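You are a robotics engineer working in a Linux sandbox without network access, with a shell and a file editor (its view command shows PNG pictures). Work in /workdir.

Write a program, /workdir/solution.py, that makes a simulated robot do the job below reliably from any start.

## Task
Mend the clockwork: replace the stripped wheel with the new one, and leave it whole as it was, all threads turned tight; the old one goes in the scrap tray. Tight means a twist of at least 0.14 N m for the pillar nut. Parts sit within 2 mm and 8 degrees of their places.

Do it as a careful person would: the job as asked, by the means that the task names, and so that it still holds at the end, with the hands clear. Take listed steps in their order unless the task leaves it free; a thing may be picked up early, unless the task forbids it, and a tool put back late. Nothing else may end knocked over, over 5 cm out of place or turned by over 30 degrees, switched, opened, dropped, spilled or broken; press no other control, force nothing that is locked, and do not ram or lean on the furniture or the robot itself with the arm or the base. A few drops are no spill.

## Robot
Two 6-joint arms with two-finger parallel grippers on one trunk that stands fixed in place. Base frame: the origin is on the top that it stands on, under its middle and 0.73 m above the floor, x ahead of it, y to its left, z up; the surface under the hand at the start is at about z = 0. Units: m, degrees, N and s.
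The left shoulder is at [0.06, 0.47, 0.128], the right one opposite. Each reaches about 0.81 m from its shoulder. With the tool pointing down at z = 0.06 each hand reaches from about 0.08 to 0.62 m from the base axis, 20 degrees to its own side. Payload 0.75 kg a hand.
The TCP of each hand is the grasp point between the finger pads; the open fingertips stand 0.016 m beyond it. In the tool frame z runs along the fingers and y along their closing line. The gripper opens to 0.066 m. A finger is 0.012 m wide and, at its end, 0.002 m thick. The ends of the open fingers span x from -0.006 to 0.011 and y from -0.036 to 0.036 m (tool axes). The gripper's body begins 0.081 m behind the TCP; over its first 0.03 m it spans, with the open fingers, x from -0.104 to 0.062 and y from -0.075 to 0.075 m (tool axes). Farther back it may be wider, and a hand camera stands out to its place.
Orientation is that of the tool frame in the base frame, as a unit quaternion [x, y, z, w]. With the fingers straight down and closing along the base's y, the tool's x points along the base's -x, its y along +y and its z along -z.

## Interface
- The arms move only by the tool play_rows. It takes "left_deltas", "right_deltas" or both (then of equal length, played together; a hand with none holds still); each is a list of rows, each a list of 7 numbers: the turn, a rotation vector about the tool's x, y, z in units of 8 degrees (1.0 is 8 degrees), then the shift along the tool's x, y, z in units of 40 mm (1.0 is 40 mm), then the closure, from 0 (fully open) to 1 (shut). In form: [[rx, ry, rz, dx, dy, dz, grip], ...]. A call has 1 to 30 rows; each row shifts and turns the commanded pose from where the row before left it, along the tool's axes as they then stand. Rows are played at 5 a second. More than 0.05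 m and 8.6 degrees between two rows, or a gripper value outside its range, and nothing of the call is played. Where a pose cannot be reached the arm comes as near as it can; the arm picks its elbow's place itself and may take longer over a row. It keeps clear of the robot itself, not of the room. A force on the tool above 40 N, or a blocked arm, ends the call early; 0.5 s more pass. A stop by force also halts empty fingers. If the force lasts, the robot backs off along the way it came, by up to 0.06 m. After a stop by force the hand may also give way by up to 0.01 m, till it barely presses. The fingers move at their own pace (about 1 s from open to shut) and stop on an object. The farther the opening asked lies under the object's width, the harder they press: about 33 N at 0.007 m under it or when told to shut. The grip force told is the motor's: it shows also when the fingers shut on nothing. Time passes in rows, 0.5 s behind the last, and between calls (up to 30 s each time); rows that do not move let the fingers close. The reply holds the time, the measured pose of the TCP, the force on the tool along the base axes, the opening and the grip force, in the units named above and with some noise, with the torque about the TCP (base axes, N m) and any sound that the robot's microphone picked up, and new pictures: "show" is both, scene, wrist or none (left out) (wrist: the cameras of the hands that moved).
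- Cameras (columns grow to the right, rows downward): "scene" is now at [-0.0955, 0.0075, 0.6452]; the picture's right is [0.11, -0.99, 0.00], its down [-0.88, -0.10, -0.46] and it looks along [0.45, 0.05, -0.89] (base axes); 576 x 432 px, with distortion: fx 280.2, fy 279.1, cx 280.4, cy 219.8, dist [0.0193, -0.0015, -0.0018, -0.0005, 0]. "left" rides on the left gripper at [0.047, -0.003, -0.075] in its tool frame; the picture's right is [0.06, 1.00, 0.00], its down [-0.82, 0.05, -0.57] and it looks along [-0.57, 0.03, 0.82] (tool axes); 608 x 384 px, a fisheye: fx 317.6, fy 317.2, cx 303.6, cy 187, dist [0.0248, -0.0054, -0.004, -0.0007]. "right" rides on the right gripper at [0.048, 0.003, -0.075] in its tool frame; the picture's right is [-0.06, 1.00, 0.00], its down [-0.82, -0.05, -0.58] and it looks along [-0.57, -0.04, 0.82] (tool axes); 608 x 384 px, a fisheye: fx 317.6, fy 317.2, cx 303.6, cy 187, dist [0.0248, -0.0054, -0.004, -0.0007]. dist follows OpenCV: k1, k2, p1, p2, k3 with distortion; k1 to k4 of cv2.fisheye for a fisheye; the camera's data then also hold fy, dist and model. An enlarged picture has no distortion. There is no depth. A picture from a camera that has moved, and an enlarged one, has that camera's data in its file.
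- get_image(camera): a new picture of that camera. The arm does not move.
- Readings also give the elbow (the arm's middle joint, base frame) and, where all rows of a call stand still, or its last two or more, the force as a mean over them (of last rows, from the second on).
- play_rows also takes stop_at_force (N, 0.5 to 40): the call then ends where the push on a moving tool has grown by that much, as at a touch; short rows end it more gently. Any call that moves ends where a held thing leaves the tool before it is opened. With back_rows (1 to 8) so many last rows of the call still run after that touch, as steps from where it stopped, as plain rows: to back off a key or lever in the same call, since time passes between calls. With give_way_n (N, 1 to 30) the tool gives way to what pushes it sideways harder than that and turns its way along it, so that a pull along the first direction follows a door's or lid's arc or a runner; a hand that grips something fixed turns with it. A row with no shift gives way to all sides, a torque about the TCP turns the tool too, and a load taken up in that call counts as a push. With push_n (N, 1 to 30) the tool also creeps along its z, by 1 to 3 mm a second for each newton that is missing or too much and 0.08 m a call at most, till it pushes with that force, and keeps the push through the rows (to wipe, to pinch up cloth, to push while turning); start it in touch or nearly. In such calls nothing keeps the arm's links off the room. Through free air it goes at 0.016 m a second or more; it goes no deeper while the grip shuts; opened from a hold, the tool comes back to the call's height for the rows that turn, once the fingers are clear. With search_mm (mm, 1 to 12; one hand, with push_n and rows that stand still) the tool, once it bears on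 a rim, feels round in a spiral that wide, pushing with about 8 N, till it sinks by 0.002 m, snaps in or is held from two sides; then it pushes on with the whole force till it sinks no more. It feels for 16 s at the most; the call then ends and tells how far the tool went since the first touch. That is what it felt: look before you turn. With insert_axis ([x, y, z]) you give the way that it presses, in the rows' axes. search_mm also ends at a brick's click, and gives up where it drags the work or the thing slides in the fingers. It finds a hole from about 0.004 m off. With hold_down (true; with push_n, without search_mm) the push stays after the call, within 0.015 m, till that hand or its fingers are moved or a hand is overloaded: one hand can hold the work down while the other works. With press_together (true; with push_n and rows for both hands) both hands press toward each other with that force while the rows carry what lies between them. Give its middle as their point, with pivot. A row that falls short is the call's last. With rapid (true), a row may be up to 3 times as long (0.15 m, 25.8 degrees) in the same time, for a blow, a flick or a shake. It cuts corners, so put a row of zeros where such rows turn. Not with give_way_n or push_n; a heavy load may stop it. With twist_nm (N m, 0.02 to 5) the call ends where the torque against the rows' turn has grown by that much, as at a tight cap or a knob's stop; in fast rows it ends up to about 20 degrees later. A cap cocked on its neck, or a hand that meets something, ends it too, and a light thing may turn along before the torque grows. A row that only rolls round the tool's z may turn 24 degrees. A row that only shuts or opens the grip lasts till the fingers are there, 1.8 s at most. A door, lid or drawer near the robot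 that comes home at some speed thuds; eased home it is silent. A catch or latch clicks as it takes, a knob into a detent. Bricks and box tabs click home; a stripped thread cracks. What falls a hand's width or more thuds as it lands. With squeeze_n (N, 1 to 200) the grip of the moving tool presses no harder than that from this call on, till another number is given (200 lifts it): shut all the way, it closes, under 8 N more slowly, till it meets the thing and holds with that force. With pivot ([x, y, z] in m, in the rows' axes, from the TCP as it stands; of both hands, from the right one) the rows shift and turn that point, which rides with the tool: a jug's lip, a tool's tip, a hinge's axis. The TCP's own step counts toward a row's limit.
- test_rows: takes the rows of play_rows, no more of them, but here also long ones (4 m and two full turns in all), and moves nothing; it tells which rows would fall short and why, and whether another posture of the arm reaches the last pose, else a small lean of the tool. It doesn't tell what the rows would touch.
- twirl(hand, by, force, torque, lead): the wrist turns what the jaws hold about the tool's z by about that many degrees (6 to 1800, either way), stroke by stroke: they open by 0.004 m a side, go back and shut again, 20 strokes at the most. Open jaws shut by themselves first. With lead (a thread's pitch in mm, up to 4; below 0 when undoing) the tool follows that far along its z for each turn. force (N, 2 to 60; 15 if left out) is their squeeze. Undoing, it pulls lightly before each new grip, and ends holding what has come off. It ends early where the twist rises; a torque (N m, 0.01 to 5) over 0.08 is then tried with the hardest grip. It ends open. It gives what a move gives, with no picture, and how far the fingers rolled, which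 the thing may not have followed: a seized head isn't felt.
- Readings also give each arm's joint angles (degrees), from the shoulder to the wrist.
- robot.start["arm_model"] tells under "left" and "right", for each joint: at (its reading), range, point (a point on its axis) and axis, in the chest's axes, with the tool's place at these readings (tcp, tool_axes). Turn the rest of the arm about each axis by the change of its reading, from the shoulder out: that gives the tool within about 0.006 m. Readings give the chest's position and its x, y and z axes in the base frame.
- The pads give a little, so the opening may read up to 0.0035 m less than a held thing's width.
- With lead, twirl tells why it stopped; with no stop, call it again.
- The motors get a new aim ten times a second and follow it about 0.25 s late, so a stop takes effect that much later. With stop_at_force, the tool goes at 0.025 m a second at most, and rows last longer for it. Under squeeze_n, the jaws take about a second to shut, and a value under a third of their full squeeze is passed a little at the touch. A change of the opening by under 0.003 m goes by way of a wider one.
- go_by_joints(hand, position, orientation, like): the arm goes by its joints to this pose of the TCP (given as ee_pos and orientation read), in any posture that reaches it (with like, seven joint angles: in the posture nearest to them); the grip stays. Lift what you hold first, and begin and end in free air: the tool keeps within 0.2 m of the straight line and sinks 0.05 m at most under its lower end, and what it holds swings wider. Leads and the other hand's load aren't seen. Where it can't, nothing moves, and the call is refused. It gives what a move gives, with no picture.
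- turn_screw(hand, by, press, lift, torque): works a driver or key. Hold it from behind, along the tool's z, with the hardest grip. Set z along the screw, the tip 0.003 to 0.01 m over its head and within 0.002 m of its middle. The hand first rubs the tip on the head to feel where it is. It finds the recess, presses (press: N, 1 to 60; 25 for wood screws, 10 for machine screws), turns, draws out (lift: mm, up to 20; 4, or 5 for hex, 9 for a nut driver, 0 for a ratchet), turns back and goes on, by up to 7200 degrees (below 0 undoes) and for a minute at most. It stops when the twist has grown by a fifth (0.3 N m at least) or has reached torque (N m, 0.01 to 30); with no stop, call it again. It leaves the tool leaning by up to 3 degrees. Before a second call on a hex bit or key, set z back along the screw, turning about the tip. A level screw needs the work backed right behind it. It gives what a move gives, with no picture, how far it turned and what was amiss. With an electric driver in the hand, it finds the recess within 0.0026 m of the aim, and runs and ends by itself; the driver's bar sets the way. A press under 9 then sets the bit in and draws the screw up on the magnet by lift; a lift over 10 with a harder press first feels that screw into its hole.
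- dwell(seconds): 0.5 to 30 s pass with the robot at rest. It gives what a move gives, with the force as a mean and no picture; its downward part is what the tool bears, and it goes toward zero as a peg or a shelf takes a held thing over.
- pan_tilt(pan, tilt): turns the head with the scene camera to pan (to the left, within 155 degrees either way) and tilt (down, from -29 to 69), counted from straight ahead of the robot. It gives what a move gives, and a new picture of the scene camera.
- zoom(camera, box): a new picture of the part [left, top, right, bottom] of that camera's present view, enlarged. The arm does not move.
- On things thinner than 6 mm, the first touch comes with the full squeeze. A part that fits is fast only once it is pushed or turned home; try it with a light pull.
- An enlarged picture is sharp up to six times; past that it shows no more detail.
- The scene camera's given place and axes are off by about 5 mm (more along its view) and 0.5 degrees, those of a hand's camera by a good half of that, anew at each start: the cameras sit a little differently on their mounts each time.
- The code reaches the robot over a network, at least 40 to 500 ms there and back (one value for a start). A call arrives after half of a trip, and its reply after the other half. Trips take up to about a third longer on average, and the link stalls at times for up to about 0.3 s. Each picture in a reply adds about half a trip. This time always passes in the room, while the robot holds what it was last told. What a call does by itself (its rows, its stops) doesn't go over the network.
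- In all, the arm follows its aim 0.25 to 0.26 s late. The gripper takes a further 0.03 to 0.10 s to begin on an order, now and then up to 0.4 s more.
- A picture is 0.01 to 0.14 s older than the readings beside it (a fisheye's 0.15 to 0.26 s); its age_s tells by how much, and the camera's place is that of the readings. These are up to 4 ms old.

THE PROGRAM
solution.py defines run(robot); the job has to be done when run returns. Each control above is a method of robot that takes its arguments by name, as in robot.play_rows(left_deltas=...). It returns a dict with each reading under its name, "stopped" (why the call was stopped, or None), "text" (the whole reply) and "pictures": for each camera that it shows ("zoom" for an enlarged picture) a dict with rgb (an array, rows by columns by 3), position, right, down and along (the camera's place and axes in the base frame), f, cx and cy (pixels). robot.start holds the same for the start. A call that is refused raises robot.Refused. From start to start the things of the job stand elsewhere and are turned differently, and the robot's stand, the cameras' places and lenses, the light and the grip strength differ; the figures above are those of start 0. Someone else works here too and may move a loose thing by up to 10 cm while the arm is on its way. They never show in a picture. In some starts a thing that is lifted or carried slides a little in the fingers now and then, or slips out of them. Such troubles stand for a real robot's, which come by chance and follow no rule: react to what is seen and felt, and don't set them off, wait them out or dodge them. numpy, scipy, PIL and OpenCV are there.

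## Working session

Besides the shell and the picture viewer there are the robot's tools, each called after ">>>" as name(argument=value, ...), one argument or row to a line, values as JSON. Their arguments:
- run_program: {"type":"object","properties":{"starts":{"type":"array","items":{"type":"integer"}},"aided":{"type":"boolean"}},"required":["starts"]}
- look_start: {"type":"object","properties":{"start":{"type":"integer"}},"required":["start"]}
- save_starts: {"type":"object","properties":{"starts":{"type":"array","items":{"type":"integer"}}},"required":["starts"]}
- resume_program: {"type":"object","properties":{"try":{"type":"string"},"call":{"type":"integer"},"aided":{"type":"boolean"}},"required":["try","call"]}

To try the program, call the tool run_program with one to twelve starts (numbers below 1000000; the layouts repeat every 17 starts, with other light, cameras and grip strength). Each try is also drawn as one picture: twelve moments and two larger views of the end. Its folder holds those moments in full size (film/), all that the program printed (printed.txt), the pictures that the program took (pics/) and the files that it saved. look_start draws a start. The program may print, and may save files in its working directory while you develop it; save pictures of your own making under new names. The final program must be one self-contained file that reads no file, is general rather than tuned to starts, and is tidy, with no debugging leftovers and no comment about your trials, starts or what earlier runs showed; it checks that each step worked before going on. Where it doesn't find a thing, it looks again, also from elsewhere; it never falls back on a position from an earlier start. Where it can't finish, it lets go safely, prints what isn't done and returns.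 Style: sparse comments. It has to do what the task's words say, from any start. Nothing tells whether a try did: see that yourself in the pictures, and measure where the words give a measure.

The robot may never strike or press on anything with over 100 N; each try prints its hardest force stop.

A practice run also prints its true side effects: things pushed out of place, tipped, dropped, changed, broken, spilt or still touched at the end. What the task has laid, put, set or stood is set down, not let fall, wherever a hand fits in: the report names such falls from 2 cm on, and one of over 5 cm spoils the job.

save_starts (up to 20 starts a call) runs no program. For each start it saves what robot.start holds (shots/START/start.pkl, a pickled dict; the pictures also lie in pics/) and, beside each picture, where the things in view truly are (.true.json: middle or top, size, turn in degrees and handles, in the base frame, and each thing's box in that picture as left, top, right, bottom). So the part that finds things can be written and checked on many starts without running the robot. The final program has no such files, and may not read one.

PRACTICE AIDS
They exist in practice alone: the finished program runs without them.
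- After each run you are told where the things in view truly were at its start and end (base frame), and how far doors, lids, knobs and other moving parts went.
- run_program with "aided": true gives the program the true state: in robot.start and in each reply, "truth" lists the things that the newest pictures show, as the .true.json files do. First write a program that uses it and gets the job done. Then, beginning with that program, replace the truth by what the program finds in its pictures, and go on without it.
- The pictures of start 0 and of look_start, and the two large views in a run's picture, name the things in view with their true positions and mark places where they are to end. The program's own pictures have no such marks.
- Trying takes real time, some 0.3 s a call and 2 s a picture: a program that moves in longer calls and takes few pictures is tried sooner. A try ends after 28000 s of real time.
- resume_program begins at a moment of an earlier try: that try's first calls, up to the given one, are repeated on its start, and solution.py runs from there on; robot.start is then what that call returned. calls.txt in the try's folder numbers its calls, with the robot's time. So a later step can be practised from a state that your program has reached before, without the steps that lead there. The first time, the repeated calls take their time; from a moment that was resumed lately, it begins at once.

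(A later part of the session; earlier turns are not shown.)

```bash
cd /workdir && ls && wc -l src/*.py dev/*.py && cat src/a_core.py
```

```text
dev
pics
runs
shots
solution.py
src
src_v018
src_v021
start0
   474 src/a_core.py
    69 src/b_model.py
   299 src/c_arm.py
   142 src/d_bench.py
   100 src/e_parts.py
   712 src/f_job.py
    10 src/z_run.py
    43 dev/ba.py
    42 dev/base0.py
    10 dev/crop.py
    14 dev/dr.py
    32 dev/e1.py
    12 dev/e10.py
     7 dev/e11.py
    26 dev/e12.py
     6 dev/e13.py
    26 dev/e2.py
     3 dev/e20.py
    56 dev/e21.py
    26 dev/e3.py
    20 dev/e4.py
    35 dev/e5.py
    55 dev/e6.py
    41 dev/e7.py
    18 dev/e8.py
    11 dev/e9.py
     8 dev/ed.py
    32 dev/evs.py
    79 dev/harness.py
    11 dev/hv.py
     7 dev/lay.py
    15 dev/mkset.py
    17 dev/mv.py
    17 dev/rd.py
    13 dev/rec.py
    24 dev/replay.py
    15 dev/sheet.py
    10 dev/show.py
    17 dev/t1.py
    12 dev/t10.py
     7 dev/t11.py
     8 dev/t12.py
    13 dev/t13.py
    39 dev/t14.py
    19 dev/t15.py
     9 dev/t16.py
     6 dev/t17.py
     5 dev/t18.py
     9 dev/t19.py
    14 dev/t2.py
    16 dev/t20.py
     6 dev/t21.py
     8 dev/t22.py
    13 dev/t23.py
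    13 dev/t24.py
    11 dev/t25.py
    25 dev/t26.py
    18 dev/t27.py
    11 dev/t28.py
     9 dev/t29.py
    45 dev/t3.py
    22 dev/t4.py
     4 dev/t5.py
    26 dev/t6.py
     7 dev/t7.py
    19 dev/t8.py
    12 dev/t9.py
     8 dev/tm.py
     8 dev/tru.py
    12 dev/views.py
    34 dev/vis.py
  3022 total
"""Mend the clockwork: swap the stripped wheel for the new one.

Lengths are in mm and angles in degrees. Poses are 4 x 4 matrices.
"""
import cv2
import numpy as np
from scipy.spatial.transform import Rotation


# ---------------------------------------------------------------- geometry

X, Y, Z = np.eye(3)
GAIN = 3.5


def shift(x=0.0, y=0.0, z=0.0):
    T = np.eye(4)
    T[:3, 3] = x, y, z
    return T


def turn(axis, degrees=1.0):
    T = np.eye(4)
    T[:3, :3] = Rotation.from_rotvec(np.asarray(axis, float) * degrees, degrees=True).as_matrix()
    return T


def inv(T):
    return np.linalg.inv(T)


def carry(T, points):
    return np.asarray(points, float) @ T[:3, :3].T + T[:3, 3]


def unit(v):
    return v / np.maximum(np.linalg.norm(v, axis=-1, keepdims=True), 1e-9)


def norm(v):
    return float(np.linalg.norm(v))


def wrap(degrees, period=360.0):
    return (degrees + period / 2) % period - period / 2


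def heading(v):
    return float(np.degrees(np.arctan2(v[1], v[0])))


def tilt_of(T):
    return float(np.degrees(np.arccos(np.clip(T[2, 2], -1, 1))))


def swing(a, b):
    """The shortest turn that takes direction a to direction b."""
    axis = np.cross(a, b)
    return turn(unit(axis), np.degrees(np.arctan2(norm(axis), np.dot(a, b))))


def moved(T, step):
    """T shifted by step[:3] and turned by step[3:] about its own origin, in outer axes."""
    out = turn(step[3:]) @ T
    out[:3, 3] = T[:3, 3] + step[:3]
    return out


def step_between(A, B):
    spin = Rotation.from_matrix(B[:3, :3] @ A[:3, :3].T).as_rotvec(degrees=True)
    return np.r_[B[:3, 3] - A[:3, 3], spin]


def upright(T, z=0.0):
    return shift(*T[:2, 3], z) @ turn(Z, heading(T[:3, 0]))


def spun(T, angles):
    return [T @ turn(Z, angle) for angle in angles]


def ring(radius, count, at=(0, 0)):
    a = np.arange(count) * 2 * np.pi / count
    return np.c_[np.cos(a), np.sin(a)] * radius + at


def box(half_x, half_y, at=(0, 0)):
    return np.array([(-1, -1), (1, -1), (1, 1), (-1, 1)]) * (half_x, half_y) + at


def inside(outline, points):
    a, b = outline, np.roll(outline, -1, 0)
    x, y = points[:, :1], points[:, 1:2]
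    cut = a[:, 0] + (y - a[:, 1]) * (b[:, 0] - a[:, 0]) / (b[:, 1] - a[:, 1] + 1e-12)
    return (((a[:, 1] > y) != (b[:, 1] > y)) & (x < cut)).sum(1) % 2 == 1


def lifted(points, z):
    return np.c_[points, np.full(len(points), z)]


# ---------------------------------------------------------------- shapes and their edges

# How a shape differs from what lies beside it in a picture.
ANY, WARM, COOL, DARK, LIGHT = range(5)


def edge_rows(points, along, outward, look):
    n = len(points)
    return np.c_[points, np.broadcast_to(along, (n, 3)), np.broadcast_to(outward, (n, 3)),
                 np.broadcast_to(look, (n,))]


class Slab:
    """An outline between two heights. Counter-clockwise is a solid, clockwise a hole in one."""

    def __init__(self, outline, low, high, look=ANY, pace=1.0, hides=True, foot=True):
        self.outline = np.asarray(outline, float)
        self.low, self.high, self.look = low, high, look
        self.solid, self.foot = hides and high > low, foot and high > low
        side = np.roll(self.outline, -1, 0) - self.outline
        length = np.linalg.norm(side, axis=1)
        end = np.cumsum(length)
        way = np.arange(pace / 2, end[-1], pace) if pace else np.zeros(0)
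        k = np.searchsorted(end, way)
        self.along = unit(side)[k]
        self.points = self.outline[k] + self.along * (way - end[k] + length[k])[:, None]
        self.outward = self.along[:, ::-1] * (1, -1)

    def edges(self, eye):
        wall = ((eye[:2] - self.points) * self.outward).sum(1) > 0
        wall &= self.high > self.low
        near, far = (self.high, self.low) if eye[2] > self.low else (self.low, self.high)
        along, outward = lifted(self.along, 0), lifted(self.outward, 0)
        rim = edge_rows(lifted(self.points, near), along, outward, np.where(wall, ANY, self.look))
        foot = edge_rows(lifted(self.points, far), along, outward, self.look)
        return np.r_[rim, foot[wall & self.foot]]

    def crossing(self, points, eye):
        """Where the sight lines from the points enter and leave this shape's heights."""
        rise = eye[2] - points[:, 2] + 1e-9
        t = np.sort(np.c_[self.low - points[:, 2], self.high - points[:, 2]] / rise[:, None])
        start = 0.3 / np.linalg.norm(eye - points, axis=1)
        t0, t1 = np.maximum(t[:, 0], start), np.minimum(t[:, 1], 1)
        ray = eye[:2] - points[:, :2]
        return t1 > t0, points[:, :2] + ray * t0[:, None], points[:, :2] + ray * t1[:, None]

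    def hides(self, points, eye):
        hit, a, b = self.crossing(points, eye)
        a, b = a[hit], b[hit]
        hit[hit] = inside(self.outline, (a + b) / 2) | inside(self.outline, b)
        return hit

    def corners(self):
        return lifted(self.outline, self.low), lifted(self.outline, self.high)


class Rod(Slab):
    """An upright cylinder, or a cone if the top has another radius."""

    def __init__(self, radius, low, high, look=ANY, pace=1.0, at=(0, 0), top=None, rim=True, foot=False):
        self.at, self.radius = np.asarray(at, float), radius
        self.top = radius if top is None else top
        super().__init__(ring(self.top, 48, at), low, high, look, pace if rim else 0, foot=foot)
        self.share = np.arange(pace / 2, high - low, pace) / (high - low) if pace else np.zeros(0)

    def edges(self, eye):
        rows = [super().edges(eye)]
        to_eye = eye[:2] - self.at
        slope = (self.top - self.radius) / (self.high - self.low)
        cos = (self.radius + slope * (eye[2] - self.low)) / max(norm(to_eye), 1e-6)
        if abs(cos) < 0.9:
            for sign in (1, -1):
                a = np.radians(heading(to_eye)) + sign * np.arccos(cos)
                out = np.array([np.cos(a), np.sin(a), 0])
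                low = np.r_[self.at, self.low] + out * self.radius
                span = np.r_[self.at, self.high] + out * self.top - low
                rows.append(edge_rows(low + self.share[:, None] * span, unit(span), out, self.look))
        return np.concatenate(rows)

    def hides(self, points, eye):
        hit, a, b = self.crossing(points, eye)
        t = np.clip(((self.at - a) * (b - a)).sum(1) / (((b - a) ** 2).sum(1) + 1e-9), 0, 1)
        miss = np.linalg.norm(a + (b - a) * t[:, None] - self.at, axis=1)
        return hit & (miss < min(self.radius, self.top) - 0.02)

    def corners(self):
        return (lifted(ring(self.radius, 30, self.at), self.low),
                lifted(ring(self.top, 30, self.at), self.high))


class Disc(Rod):
    """A wheel's disc, which hides nothing that is seen through its windows."""

    def __init__(self, radius, low, high, windows):
        super().__init__(radius, low, high, pace=0)
        self.windows = windows

    def hides(self, points, eye):
        hit = super().hides(points, eye)
        _, a, b = self.crossing(points[hit], eye)
        hit[hit] = ~np.any([inside(window, a) & inside(window, b) for window in self.windows], 0)
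        return hit


class Placed:
    """A shape at a pose of its own among other shapes."""

    def __init__(self, shape, T):
        self.shape, self.pose, self.back, self.solid = shape, T, inv(T), shape.solid

    def edges(self, eye):
        rows, R = self.shape.edges(carry(self.back, eye)), self.pose[:3, :3]
        return np.c_[carry(self.pose, rows[:, :3]), rows[:, 3:6] @ R.T, rows[:, 6:9] @ R.T, rows[:, 9]]

    def hides(self, points, eye):
        return self.shape.hides(carry(self.back, points), carry(self.back, eye))


def placed(shapes, T):
    return [Placed(shape, T) for shape in shapes]


def circle(radius, z, at=(0, 0), look=DARK, pace=0.7):
    return Slab(ring(radius, 32, at), z, z, look, pace)


def visible_edges(shapes, eye):
    """Rows of point, direction, outward side and look, for the edges that the eye can see."""
    rows = np.concatenate([shape.edges(eye) for shape in shapes])
    for shape in shapes:
        if shape.solid:
            rows = rows[~shape.hides(rows[:, :3] + 0.02 * rows[:, 6:9], eye)]
    return rows


# ---------------------------------------------------------------- fitting shapes to pictures

def tones(rgb):
    """Lightness and warmth (yellow against blue) on a log scale."""
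    log = np.log(rgb + 14.0)
    return log.mean(-1), (log[..., 0] + log[..., 1]) / 2 - log[..., 2]


def edge_strength(look, light, warm):
    """0 to 1 for steps in lightness and warmth, from inside a shape to outside."""
    either = np.sqrt(light ** 2 + warm ** 2)
    step = np.select([look == WARM, look == COOL, look == DARK, look == LIGHT],
                     [-warm, warm, light, -light], either * 0.8)
    step = np.maximum(step, 0.3 * either) ** 2
    return step / (step + 0.16 ** 2)


def strength_across(slopes, nx, ny, look=ANY):
    light, warm = slopes[..., 0] * nx + slopes[..., 1] * ny, slopes[..., 2] * nx + slopes[..., 3] * ny
    square_on = (light ** 2 + warm ** 2) / ((slopes ** 2).sum(-1) + 1e-6)
    return edge_strength(look, light, warm) * square_on ** 3


def eighths(normal):
    """Which of eight ways each edge faces."""
    return np.round(np.arctan2(normal[:, 1], normal[:, 0]) * 8 / np.pi).astype(int) % 8


def thinned(pixels, pace):
    return np.unique((pixels // pace) @ (1, 10000), return_index=True)[1]


class Fit:
    def __init__(self, pose, score=0.0):
        self.pose, self.score = pose, float(score)


class Picture:
    """An enlarged picture. Poses given to its methods are in the camera's axes."""

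    def __init__(self, shot):
        self.rgb = cv2.GaussianBlur(shot["rgb"].astype(np.float32), (0, 0), 0.7)
        self.f, self.centre = shot["f"], np.array([shot["cx"], shot["cy"]])
        self.size = np.array(self.rgb.shape[1::-1])
        self.read = shift(*np.array(shot["position"]) * 1000)
        self.read[:3, :3] = Rotation.from_matrix(np.c_[shot["right"], shot["down"], shot["along"]]).as_matrix()
        self.camera = self.read
        self.covered = np.zeros(self.rgb.shape[:2], np.uint8)

    def project(self, points):
        return points[..., :2] / np.maximum(points[..., 2:], 5.0) * self.f + self.centre

    def rays(self, pixels):
        return lifted((np.reshape(pixels, (-1, 2)) - self.centre) / self.f, 1.0)

    def colours(self, pixels):
        pixels = pixels.astype(np.float32)
        return cv2.remap(self.rgb, pixels[..., 0], pixels[..., 1], cv2.INTER_LINEAR,
                         borderMode=cv2.BORDER_REPLICATE)

    def cover(self, points, margin=4):
        hull = cv2.convexHull(np.clip(self.project(points), -5000, 5000).round().astype(np.int32))
        cv2.fillConvexPoly(self.covered, hull, 1)
        cv2.polylines(self.covered, [hull], True, 1, 2 * margin)

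    def cover_shapes(self, shapes, T):
        for shape in shapes:
            if isinstance(shape, Rod):
                self.cover(carry(T, np.concatenate(shape.corners())))
            elif shape.solid:
                for face in shape.corners():
                    face = [self.project(carry(T, face)).round().astype(np.int32)]
                    cv2.fillPoly(self.covered, face, 1)
                    cv2.polylines(self.covered, face, True, 1, 8)

    def shows(self, points):
        pixels = self.project(points)
        ok = (points[:, 2] > 20) & (pixels > 2).all(1) & (pixels < self.size - 3).all(1)
        u, v = pixels[ok].round().astype(int).T
        ok[ok] = self.covered[v, u] == 0
        return ok

    def outline(self, shapes, T, whole=False):
        """The visible edge rows, their pixels and their outward normals in the picture."""
        rows = visible_edges(shapes, inv(T)[:3, 3])
        rows = rows[self.shows(carry(T, rows[:, :3])) | whole]
        pixels = self.project(carry(T, rows[:, :3]))
        along = self.project(carry(T, rows[:, :3] + 0.05 * rows[:, 3:6])) - pixels
        out = self.project(carry(T, rows[:, :3] + 0.05 * rows[:, 6:9])) - pixels
        normal = unit(along)[:, ::-1] * (1, -1)
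        return rows, pixels, normal * np.where((normal * out).sum(1) < 0, -1, 1)[:, None]

    def steps_near(self, pixels, normal, look, reach):
        """Offsets along the normals of the colour steps within reach, and their strengths."""
        way = np.arange(-reach - 3, reach + 4.0)
        line = pixels[:, None] + way[None, :, None] * normal[:, None]
        side = (normal[:, ::-1] * (1, -1))[:, None]
        rgb = sum(self.colours(line + k * side) for k in (-1.3, 0, 1.3)) / 3
        slope = np.linalg.norm(rgb[:, 3:-1] - rgb[:, 1:-3], axis=2)
        a, b, c = slope[:, :-2], slope[:, 1:-1], slope[:, 2:]
        offset = way[3:-3] + np.clip((c - a) / (2 * (2 * b - a - c) + 1e-6), -0.5, 0.5)
        light, warm = (t[:, 5:-1] - t[:, 1:-5] for t in tones(rgb))
        strength = edge_strength(look[:, None], light, warm) * ((b >= a) & (b > c) & (b > 3.0))
        best = np.argsort(-strength, axis=1)[:, :5]
        return np.take_along_axis(offset, best, 1), np.take_along_axis(strength, best, 1)

    def slopes(self, blur):
        light, warm = (cv2.GaussianBlur(t, (0, 0), blur) for t in tones(self.rgb))
        slopes = np.dstack([*np.gradient(light)[::-1], *np.gradient(warm)[::-1]]) * 2 * blur
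        slopes[self.covered > 0] = 0
        return slopes

    def search(self, shapes, poses, reach, keep, blur, up):
        """The best few of the poses, each slid square to up by at most reach pixels."""
        pad = int(reach) + 2
        slopes = np.pad(self.slopes(blur), ((pad, pad), (pad, pad), (0, 0)))
        pace = max(2, int(1.5 * blur))
        way = np.arange(-(int(reach) // pace), int(reach) // pace + 1) * pace
        du, dv = (g.ravel() for g in np.meshgrid(way, way))
        found = []
        for T in poses:
            rows, pixels, normal = self.outline(shapes, T)
            if len(rows) < 10:
                continue
            pick = np.linspace(0, len(rows) - 1, min(len(rows), 220)).astype(int)
            u, v = (pixels[pick].round().astype(int) + pad).T
            nx, ny = normal[pick, :1].astype(np.float32), normal[pick, 1:].astype(np.float32)
            score = strength_across(slopes[v[:, None] + dv, u[:, None] + du], nx, ny, rows[pick, 9:10]).mean(0)
            for _ in range(keep):
                k = int(score.argmax())
                middle = carry(T, rows[:, :3]).mean(0)
                ray = self.rays(self.project(middle) + (du[k], dv[k]))[0]
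                found.append((score[k], shift(*ray * (middle @ up) / (ray @ up) - middle) @ T))
                score[np.hypot(du - du[k], dv - dv[k]) < 3 * pace] = 0
        return [T for _, T in sorted(found, key=lambda f: -f[0])[:keep]]

    def fit(self, shapes, T, spread, reach=8, expected=None, axes=None):
        """Refine pose T. spread is how far it may lie from the expected pose, along and about axes."""
        expected = T if expected is None else expected
        axes = expected[:3, :3] if axes is None else axes
        spread = np.repeat(spread, 6 // len(spread))
        belief = np.kron(np.eye(2), axes.T) / spread[:, None]
        belief = belief.T @ belief
        fit = Fit(T)
        while True:
            rows, pixels, normal = self.outline(shapes, T)
            if len(rows) < 10:
                return fit
            offset, strength = self.steps_near(pixels, normal, rows[:, 9], int(np.ceil(reach)) + 1)
            width = max(reach / 2, 0.8)
            for _ in range(5):
                points = carry(T, rows[:, :3])
                miss = offset - ((self.project(points) - pixels) * normal).sum(1)[:, None]
                match = strength * np.exp(-0.5 * (miss / width) ** 2)
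                share = match ** 2 / ((match ** 2).sum(1, keepdims=True) + 0.03)
                pull = np.c_[normal, -(normal * points[:, :2]).sum(1) / points[:, 2]] * self.f / points[:, 2:]
                J = np.c_[pull, np.radians(np.cross(points - T[:3, 3], pull))] / (2 * width)
                H = J.T @ (J * share.sum(1)[:, None]) + belief
                push = J.T @ (share * miss).sum(1) / (2 * width) + belief @ step_between(T, expected)
                T = moved(T, np.linalg.solve(H, push))
            if width <= 0.8:
                match = (strength * np.exp(-0.5 * (miss / 1.2) ** 2)).max(1)
                return Fit(T, match.sum() / (len(match) + 15))
            reach /= 2

    def find(self, shapes, poses, spread, reach, keep=3, blur=2.0, axes=None):
        starts = self.search(shapes, poses, reach, keep, blur, Z if axes is None else axes[:, 2])
        fits = [self.fit(shapes, T, spread, 4 * blur, axes=axes) for T in starts]
        return max(fits, key=lambda f: f.score, default=Fit(poses[0]))

    def locate(self, shapes, poses, spread, reach, keep=3, blur=2.0, camera=None):
        """Like find, but in the axes that the camera's pose is given in, with reach in mm."""
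        camera = self.camera if camera is None else camera
        back = inv(camera)
        reach = reach * self.f / norm((back @ poses[0])[:3, 3])
        fit = self.find(shapes, [back @ T for T in poses], spread, reach, keep, blur, back[:3, :3])
        fit.pose = camera @ fit.pose
        return fit

    def edge_maps(self, known, scale):
        """Maps of the edges that face each of eight ways, without those of the known shapes."""
        slopes, maps = GAIN * self.slopes(1.0), []
        _, pixels, normal = self.outline(known, inv(self.camera))
        for way in ring(1, 16)[:8].astype(np.float32):
            steep = np.hypot(slopes[..., :2] @ way, slopes[..., 2:] @ way)
            across = cv2.line(np.zeros((5, 5), np.uint8), *np.round(2 + 2 * np.array([way, -way])).astype(int), 1)
            maps.append(strength_across(slopes, *way) * (steep >= cv2.dilate(steep, across)))
            for pixel in pixels[np.abs(normal @ way) > 0.8].round().astype(int):
                cv2.circle(maps[-1], pixel, round(1.3 * scale), 0, -1)
        return (255 * np.array(maps)).astype(np.uint8)

    def attitudes(self, part, middle, cell):
        """Each attitude of a part at this point, with the cells and ways of its edges."""
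        ray, centre = unit(middle), self.project(middle)
        for tilt in range(0, 181, 12):
            for spin in np.arange(0, part.period, 12 / max(np.sin(np.radians(tilt)), 0.01)):
                T = shift(*middle) @ swing(Z, ray) @ turn(X, tilt) @ turn(Z, spin) @ shift(*-part.middle)
                _, pixels, normal = self.outline(part.shapes, T, whole=True)
                pick = thinned(pixels, cell)
                for roll in range(0, 360, 12):
                    R = turn(Z, roll)[:2, :2]
                    cells = np.round((pixels[pick] - centre) @ R.T / cell).astype(int)
                    yield turn(ray, roll) @ T, cells, eighths(normal[pick] @ R.T)

    def hunt(self, part, near, reach, known):
        """Find a part that may lie in any attitude within reach of a point."""
        middle = carry(inv(self.camera), near)
        scale = self.f / middle[2]
        cell, pad = max(2, round(scale * part.radius / 11)), 20
        maps = self.edge_maps(known, scale)
        fine, wide = (np.array([cv2.dilate(m, np.ones((k, k))) for m in maps]) for k in (3, 3 * cell // 2 | 1))
        coarse = np.array([cv2.blur(m, (cell | 1,) * 2)[::cell, ::cell] for m in wide])
        windows = np.lib.stride_tricks.sliding_window_view(
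            np.pad(coarse, ((0, 0), (pad, pad), (pad, pad))), coarse.shape[1:], axis=(1, 2))
        places = self.rays(np.dstack(np.indices(coarse.shape[1:])[::-1]) * cell) * middle[2]
        in_reach = np.linalg.norm(places - middle, axis=1) < reach
        found = []
        for T, cells, ways in self.attitudes(part, middle, cell):
            u, v = np.clip(cells + pad, 0, 2 * pad).T
            score = windows[ways, v, u].sum(0, dtype=np.uint16).ravel() * in_reach
            found.append((score.max() / (len(ways) + 10), places[score.argmax()], T))
        starts = []
        for _, at, T in sorted(found, key=lambda f: -f[0])[:1500]:
            turns = [norm(step_between(T, U)[3:]) for spot, U in starts if norm(at - spot) < part.radius / 2]
            if len(turns) < 16 and min(turns, default=180) > 20:
                starts.append((at, T))
            if len(starts) == 48:
                break
        poses = [self.fit(part.shapes, shift(*at - middle) @ T, (5, 5, 12, 10, 10, 10), 1.5 * cell,
                          axes=swing(Z, unit(at))[:3, :3]).pose for at, T in starts]
        return [Fit(self.camera @ T, self.match(part, T, fine, scale)) for T in poses]

    def match(self, part, T, maps, scale):
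        """The share of the part's outline that lies on the edges of the maps."""
        _, pixels, normal = self.outline(part.shapes, T, whole=True)
        pick = thinned(pixels, scale)
        u, v = np.clip(pixels[pick].round(), 0, self.size - 1).astype(int).T
        return maps[eighths(normal[pick]), v, u].sum() / 255 / (len(pick) + 15)
```

```bash
cd /workdir && cat src/b_model.py src/c_arm.py
```

```text
# ---------------------------------------------------------------- what the things look like

# The frame's origin is on the table under the middle of its plate, with y toward the barrel.
PLATE_TOP, BUSH_TOP, BRIDGE_LOW, BRIDGE_TOP, THREAD_TOP, STUD_TOP = 19.2, 29.1, 55.4, 58.4, 63.3, 69.2
PITCH = 0.8
PILLARS = [(-26.15, -1.8), (8.0, -76.15)]
BUSHES = [(0.0, 0.2), (9.4, -20.9), (0.7, -39.0), (2.95, -58.05)]
BARREL_BRIDGE = [(-37.3, 42.1), (-36.8, 33.3), (10.0, 19.9), (14.7, 24.5), (7.9, 46.4), (32.6, 73.1),
                 (24.3, 82.2), (-13.8, 56.2)]
FRAME = [Slab(box(38, 87), 16, 19, WARM, 2.0),
         Slab(box(43.9, 108.8), 0, 5.2, DARK, 4.0),
         Slab(BARREL_BRIDGE, 37.7, 40.7, ANY, 2.5),
         Rod(9.95, 40.7, 43.1, COOL, 2.0, (-3.1, 52.3)),
         *[circle(3.55, 41.75, at, COOL, 1.2) for at in [(-32.15, 37.35), (27.15, 76.3)]],
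         *[circle(3.5, 5.8, (0, y), LIGHT, 1.2) for y in (-101.2, 101.2)],
         *[Slab(box(9, 10, (x, y)), 5, 18.9, pace=0) for x in (-35, 35) for y in (-83, 83)],
         *[shape for at in BUSHES for shape in (Rod(4, 19, BUSH_TOP, ANY, 1.2, at),
                                                circle(2.55, BUSH_TOP, at, ANY))],
         *[shape for at in PILLARS for shape in (Rod(4.5, 19, BRIDGE_LOW, ANY, 1.5, at, foot=True),
                                                 Rod(2.5, BRIDGE_LOW, 67, ANY, 1.0, at, rim=False),
                                                 Rod(2.5, 67, STUD_TOP, ANY, 0.6, at, top=1.6))]]

NUT_HEIGHT = 8.8
NUT = [Rod(10.15, 0.4, NUT_HEIGHT - 0.4, ANY, 1.5, foot=True),
       *[shape for z in (0, NUT_HEIGHT) for shape in (circle(9.3, z, look=ANY, pace=1.0), circle(2.9, z, pace=0.4))]]

BRIDGE_OUTLINE = [(7.0, 6.25), (-33.0, 6.4), (-33.0, -9.6), (-8.2, -9.8), (-8.0, -42.1), (-0.8, -83.7),
                  (15.3, -83.8), (12.1, -59.9), (17.05, -20.7)]
BRIDGE = [Slab(BRIDGE_OUTLINE, 0, 3, ANY, 1.5), *[circle(1.97, 3, at, ANY) for at in BUSHES],
          *[circle(2.9, 3, at, ANY) for at in PILLARS]]


def arbor(low):
    """The shaft above a wheel, and both pivots. The origin is at the tip of the lower pivot."""
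    return [Rod(0.35, 0, 1.9, ANY, 0.5, top=1.5, rim=False), Rod(1.5, 1.9, 10, ANY, 1.5, rim=False),
            Rod(2.5, low, 35.8, ANY, 1.2, rim=False), circle(2.5, 35.8, look=ANY, pace=0.4),
            Rod(1.5, 35.8, 39.4, ANY, 0.7, rim=False), Rod(1.5, 39.4, 41.3, ANY, 0.5, top=0.35)]


def wheel(top, inner, outer, spokes):
    windows = []
    for spoke in np.radians(np.arange(spokes) * 360 / spokes - 90):
        arcs = []
        for radius, way in ((inner, -1), (5.0, 1)):
            half = np.arcsin(1.2 / radius)
            angles = spoke + np.linspace(half, 2 * np.pi / spokes - half, 12)[::way]
            arcs.append(np.c_[np.cos(angles), np.sin(angles)] * radius)
        windows.append(np.concatenate(arcs))
    return [*[Slab(window, top - 2, top, hides=False) for window in windows],
            Disc(outer, top - 2, top, windows), Rod(4, top, top + 2, ANY, 1.2), Rod(4.2, top - 5, top - 2, pace=0),
            Rod(2.5, 10, top - 5, ANY, 1.2, rim=False), *arbor(top + 2)]


THIRD_WHEEL = wheel(15.3, 15.4, 18.5, 4)
FOURTH_WHEEL = wheel(18.3, 12.4, 15.5, 3)
ESCAPE_WHEEL = wheel(21.3, 9.2, 12.5, 5)
ANCHOR = [Slab([(11.75, 12.55), (-14.0, 10.2), (-15.0, 5.65), (-3.0, -4.1), (2.9, -4.1), (13.7, 7.95)],
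               22.4, 24.4, COOL, 1.0),
          Rod(2.5, 10, 22.4, ANY, 1.5, rim=False, foot=True), *arbor(24.4)]

BLOCK_TOP, HOLE_DEPTH = 18.0, 10.0
BLOCK_HOLES = [(x, y) for x in (-24, 24) for y in (-48, 0, 48)]
BLOCK = [Slab(box(46, 72), 0, BLOCK_TOP, WARM, 2.0, foot=False),
         *[circle(2, BLOCK_TOP, at, pace=0.5) for at in BLOCK_HOLES]]

TRAY_FLOOR = 4.0
TRAY = [Slab(box(39.7, 49.7), 1, 21, WARM, 2.0)]


# ---------------------------------------------------------------- arms

class Trouble(Exception):
    """A step did not work out."""


class OutOfReach(Trouble):
    pass


class Missing(Trouble):
    def __init__(self, thing):
        super().__init__(f"the {thing.name} is not where it should be")
        self.thing = thing


FULL_GAP = 66.0
PINCH = np.array([3.6, 0.0, 16.0])  # midway between the ends of the fingers, in the tool's axes
FRICTION = np.array([0.25, 0.55, 0.3, 0.1, 0.1, 0.3])  # how far each joint trails its aim
FINGER = np.array([[(-1.3, 0, 16), (9, 0, 16), (9, 1.5, 16), (-1.3, 1, 16)],
                   [(-12.5, 0, -50), (19, 13, -25), (19, 35, -40), (0, 40, -50)]])  # its end and its root
WRIST, ARM_LENGTH = -200 * Z, 596.0
HAND_VIEW = [180, 0, 430, 250]
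WIDE_VIEW = [120, 0, 490, 370]


def hand_down(x, y, z, yaw=90.0, lean=0.0):
    """Fingers down, the camera looking toward yaw; lean tips the wrist back toward the camera."""
    return shift(x, y, z) @ turn(Z, yaw) @ turn(Y, 180 - lean)


def pinch_at(point, yaw=90.0, lean=0.0):
    return hand_down(*point, yaw, lean) @ shift(*-PINCH)


class FingerOutline:
    solid = False

    def __init__(self, gap):
        rows = []
        for side in (1, -1):
            for a, b, outward, count in [((9.0, 0, 15.85), (-1.3, 0, 16), Z, 20),
                                         ((-1.3, 0, 16), (-12.5, 0, -50), -X, 45),
                                         ((9.0, 0.3, 16), (17.4, 10.2, -19), X + Y, 20)]:
                a, b = ((np.array(p) + Y * gap / 2) * (1, side, 1) for p in (a, b))
                points = a + np.linspace(0.1, 0.9, count)[:, None] * (b - a)
                rows.append(edge_rows(points, unit(b - a), outward * (1, side, 1), DARK))
        self.rows = np.concatenate(rows)

    def edges(self, eye):
        return self.rows


class Arm:
    """One arm. Its read pose is corrected from pictures, and its aim allows for joint friction."""

    JOINTS = (0, 1, 3, 4, 5, 6)

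    def __init__(self, robot, side):
        self.robot, self.side = robot, side
        self.links = robot.start["arm_model"][side]
        self.chest = np.array(robot.start["chest position"]) * 1000
        self.shoulder = self.chest + np.array(self.links["point"][1]) * 1000
        self.usual_yaw = 90 if side == "right" else -90
        self.note(robot.start)
        self.aim = self.read
        self.grip = 0.0
        self.mount = np.eye(4)
        self.sag = np.zeros(6)
        # Offsets of the six joints, then x, y and yaw of the table as the scene camera sees it.
        self.errors = np.zeros(9)
        self.doubt = np.diag([1.5, 0.7, 0.7, 2.5, 2.5, 2.5, 6, 6, 0.6]) ** 2
        self.rest_error = np.zeros(6)
        self.fixed = False
        self.part = None

    def note(self, reply):
        self.read = shift(*np.array(reply[self.side + "_ee_pos"]) * 1000)
        self.read[:3, :3] = Rotation.from_quat(reply[self.side + "_orientation"]).as_matrix()
        self.gap = reply[self.side + "_finger_gap"] * 1000
        self.angles = np.array(reply[self.side + "_joint angles"])[list(self.JOINTS)]
        self.push, self.twist = reply[self.side + "_ft_force"][2], reply[self.side + "_wrist_torque"][2]
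        self.jacobian = self.jacobian_at(self.angles)
        return reply

    def jacobian_at(self, angles):
        T, axes, points = np.eye(4), [], []
        for joint, angle in zip(self.JOINTS, angles):
            axis, point = unit(np.array(self.links["axis"][joint])), np.array(self.links["point"][joint]) * 1000
            axes.append(T[:3, :3] @ axis)
            points.append(carry(T, point))
            T = T @ shift(*point) @ turn(axis, angle - self.links["at"][joint]) @ shift(*-point)
        tcp = carry(T, np.array(self.links["tcp"]) * 1000)
        return np.c_[np.radians(np.cross(axes, tcp - points)), axes].T

    # Where the hand truly is

    def error_effects(self):
        yaw = np.r_[np.radians(np.cross(Z, self.read[:3, 3])), Z]
        return np.c_[self.jacobian, np.eye(6)[:, :2], yaw]

    @property
    def pose(self):
        return moved(self.read, self.error_effects() @ self.errors + self.rest_error)

    def correct(self, pose):
        """Take in a hand pose that was measured from a picture."""
        A, seen = self.error_effects(), step_between(self.read, pose)
        doubt = self.doubt + np.diag([0.03] * 6 + [0] * 3) ** 2
        gain = doubt @ A.T @ inv(A @ doubt @ A.T + np.diag(np.repeat([1.0, 0.3], 3)) ** 2)
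        self.errors = self.errors + gain @ (seen - A @ self.errors)
        self.doubt = doubt - gain @ A @ doubt
        self.rest_error = seen - A @ self.errors
        self.fixed = True

    def look(self, view=HAND_VIEW):
        trace_note(self)
        picture = Picture(self.robot.zoom(camera=self.side, box=view)["pictures"]["zoom"])
        for side in (1, -1):
            picture.cover(carry(inv(self.mount), (FINGER.reshape(-1, 3) + Y * self.gap / 2) * (1, side, 1)))
        picture.camera = self.pose @ self.mount
        return picture

    def find_mount(self):
        """Find where the camera sits on the hand from the outline of the open fingers."""
        picture = Picture(self.robot.zoom(camera=self.side, box=WIDE_VIEW)["pictures"]["zoom"])
        given = inv(picture.read) @ self.read
        fingers = [FingerOutline(self.gap)]
        fit = picture.find(fingers, [shift(z=z) @ given for z in range(-9, 10, 3)], (5, 0.4), 36, keep=5)
        fit = picture.fit(fingers, fit.pose, (5, 0.4), 4, expected=given)
        self.mount = inv(fit.pose)
        return fit.score > 0.55

    # Moving

    def rows_to(self, aims, far, wide):
        rows, last = [], self.aim
        for aim in aims:
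            step = step_between(last, aim)
            count = max(1, int(np.ceil(max(norm(step[:3]) / far, norm(step[3:]) / wide))))
            for _ in range(count):
                R = last[:3, :3]
                row = np.r_[R.T @ step[3:] / count / 8, R.T @ step[:3] / count / 40, self.grip]
                rows.append(row.round(7).tolist())
                last = moved(last, step / count)
        return rows

    def play(self, aims, **options):
        rows = self.rows_to(aims, *((100, 25.5) if options.get("rapid") else (38, 7.8)))
        for first in range(0, len(rows), 30):
            reply = self.note(self.robot.play_rows(**{self.side + "_deltas": rows[first:first + 30]}, **options))
            if reply["stopped"] or "out of reach" in reply["text"]:
                self.aim = self.read
                raise Trouble(f"the {self.side} arm was stopped: {reply['stopped'] or 'out of reach'}")
        self.aim = aims[-1]

    def open_to(self, gap, squeeze=200):
        self.grip = float(np.clip(1 - gap / FULL_GAP, 0, 1))
        self.play([self.aim], squeeze_n=squeeze)

    @property
    def is_empty(self):
        return self.gap < 1.2

    @property
    def behind(self):
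        """How far each joint is behind its aim, apart from its sag."""
        return np.linalg.solve(self.jacobian, step_between(self.read, self.aim)) - self.sag

    def learn_sag(self, way, rate):
        expected = np.where(way != 0, way * FRICTION, np.clip(self.behind, -FRICTION, FRICTION))
        self.sag = self.sag + rate * np.clip(self.behind - expected, -0.8, 0.8)

    def nudge(self, turns, pace=4.0, free=True):
        """A short move. Each joint's aim first takes up its friction, so that all start together."""
        way = np.sign(turns) * (np.abs(turns) > 0.02)
        start, step = moved(self.read, self.jacobian @ (self.sag + way * FRICTION)), self.jacobian @ turns
        count = int(np.ceil(max(norm(step[:3]), 3 * norm(step[3:]), 0.1) / pace))
        self.play([moved(start, step * min(k / count, 1)) for k in range(1, count + 2)])
        if free:
            self.learn_sag(way, 0.3)
        return way

    def relax(self):
        self.nudge(np.zeros(6), free=False)

    def plan(self, goal, point, height, tilt):
        """Joint turns toward a goal, exact sideways at a point of the tool. The big joints move
        in jerks, so they are left alone while height and tilt are within their allowances."""
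        lever = np.eye(6)
        lever[:3, 3:] = np.radians(np.cross(np.eye(3), self.pose[:3, :3] @ point)).T
        weigh = lever / np.array([0.1, 0.1, height, tilt, tilt, 0.3])[:, None]
        J, error = weigh @ self.jacobian, weigh @ step_between(self.pose, goal)
        plans = []
        for big in ([], [0], [1], [2], [0, 1], [0, 2], [1, 2], [0, 1, 2]):
            turns = np.zeros(6)
            turns[big + [3, 4, 5]] = np.linalg.lstsq(J[:, big + [3, 4, 5]], error, rcond=None)[0]
            plans.append((norm(J @ turns - error) ** 2 + len(big), turns))
        return min(plans, key=lambda p: p[0])[1]

    def miss(self, goal, point=PINCH):
        return np.r_[carry(goal, point) - carry(self.pose, point), step_between(self.pose, goal)[3:]]

    def settle(self, goal, points=(PINCH,), side=0.8, height=0.8, tilt=0.8, tries=10):
        """Nudge until the given points of the tool are on their marks, coming down in stages."""
        middle, sag = np.mean(points, 0), self.sag
        for attempt in range(tries + 1):
            miss = self.miss(goal, middle)
            aside, drop = max(norm(self.miss(goal, point)[:2]) for point in points), -miss[2]
            trace("   settle", miss, aside, self.sag, self.push)
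            if (np.abs([aside, drop, norm(miss[3:5]), miss[5]]) < (side, 1.3 * height, 1.7 * tilt, 1.2)).all():
                return
            spare = drop if aside > 3.5 and drop > 0 else max(0, 0.3 * (drop - 4), drop - 16)
            if attempt < tries:
                self.nudge(self.plan(shift(z=spare) @ goal, middle, height, tilt))
            if self.push > 11:
                break
        if self.push > 11 or aside > side + 3:
            self.sag = sag
            raise Trouble(f"something is in the way of the {self.side} hand")

    def aim_for(self, goal):
        return moved(goal, step_between(self.pose, self.read) + self.jacobian @ self.sag)

    def drawn_in(self, goal):
        """The goal, moved toward the shoulder if it lies beyond the arm's length."""
        out = carry(self.aim_for(goal), WRIST) - self.shoulder
        beyond = norm(out[:2]) - np.sqrt(max(ARM_LENGTH ** 2 - out[2] ** 2, 0))
        return shift(*-unit(out[:2]) * np.clip(beyond, 0, 30)) @ goal

    def bearing(self, T):
        return heading(T[:3, 3] - self.shoulder)

    def stretch(self, T):
        return norm(T[:2, 3] - self.shoulder[:2])

    def yaw_of(self, T):
        """A hand pose's yaw, counted the way round that the wrist can go."""
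        return self.bearing(T) + wrap(heading(T[:3, 1]) - 90 - self.bearing(T))

    def path(self, start, goals, pace=30.0):
        """Poses along straight lines through the goals, easing in and out of each."""
        poses = []
        for last, goal in zip([start, *goals], goals):
            spin = np.r_[0, 0, 0, Z * (self.yaw_of(goal) - self.yaw_of(last))]
            step = step_between(moved(last, spin), goal)
            count = int(np.ceil(1.57 * max(norm(step[:3]) / pace, norm(step[3:] + spin[3:]) * 2 / pace))) + 1
            shares = (1 - np.cos(np.linspace(0, np.pi, count + 1)[1:])) / 2
            poses += [moved(moved(last, spin * s), step * s) for s in shares]
        return poses

    def can_reach(self, *goals):
        aims = self.path(self.aim, [self.aim_for(goal) for goal in goals], 150)
        reply = self.robot.test_rows(**{self.side + "_deltas": self.rows_to(aims, 1000, 180)[:30]})
        return "fall short" not in reply["text"]

    def glide(self, *goals):
        """A long move through free air."""
        aims = [self.aim, *map(self.aim_for, goals)]
        self.play(self.path(aims[0], aims[1:]) + aims[-1:], rapid=True)
        last = [step for step in map(step_between, aims, aims[1:]) if norm(step) > 5][-1:]
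        turns = np.linalg.solve(self.jacobian, sum(last, np.zeros(6)))
        trace("   glide", self.pose[:3, 3], self.yaw_of(self.pose), self.behind + self.sag, np.sign(turns))
        self.learn_sag(np.sign(turns) * (np.abs(turns) > 1.5), 0.6)

    def go_by_joints(self, goal):
        try:
            reply = self.note(self.robot.go_by_joints(
                hand=self.side, position=(goal[:3, 3] / 1000).tolist(),
                orientation=Rotation.from_matrix(goal[:3, :3]).as_quat().tolist()))
        except self.robot.Refused:
            return
        self.aim = self.read if reply["stopped"] else goal

    def turns_for(self, shift_by):
        return np.linalg.solve(self.jacobian, np.r_[shift_by, 0, 0, 0])

    def rise(self, height):
        self.nudge(self.turns_for(height * Z), pace=3.0, free=False)

    def lower(self, goal, point=PINCH, beyond=3.0):
        """Step down toward the goal until something bears the hand. Tells the height left over."""
        step, drag = 2.5, None
        for _ in range(24):
            before = self.miss(goal, point)
            if before[2] > beyond:
                break
            way = self.nudge(self.turns_for(np.r_[0.6 * before[:2], -step]), pace=1.3, free=False)
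            gained = self.miss(goal, point)[2] - before[2]
            drag = min(self.push, 6.0) if drag is None else drag
            trace("   lower", self.miss(goal, point), step, gained, self.push)
            if gained < 0.6 and (self.push > drag + 4 or step > 5):
                break
            if gained > 0.6 and self.push < drag + 1.5:
                self.learn_sag(way, 0.2)
            step = step + 1 if gained < 0.6 else 2.5
        return -self.miss(goal, point)[2]
```

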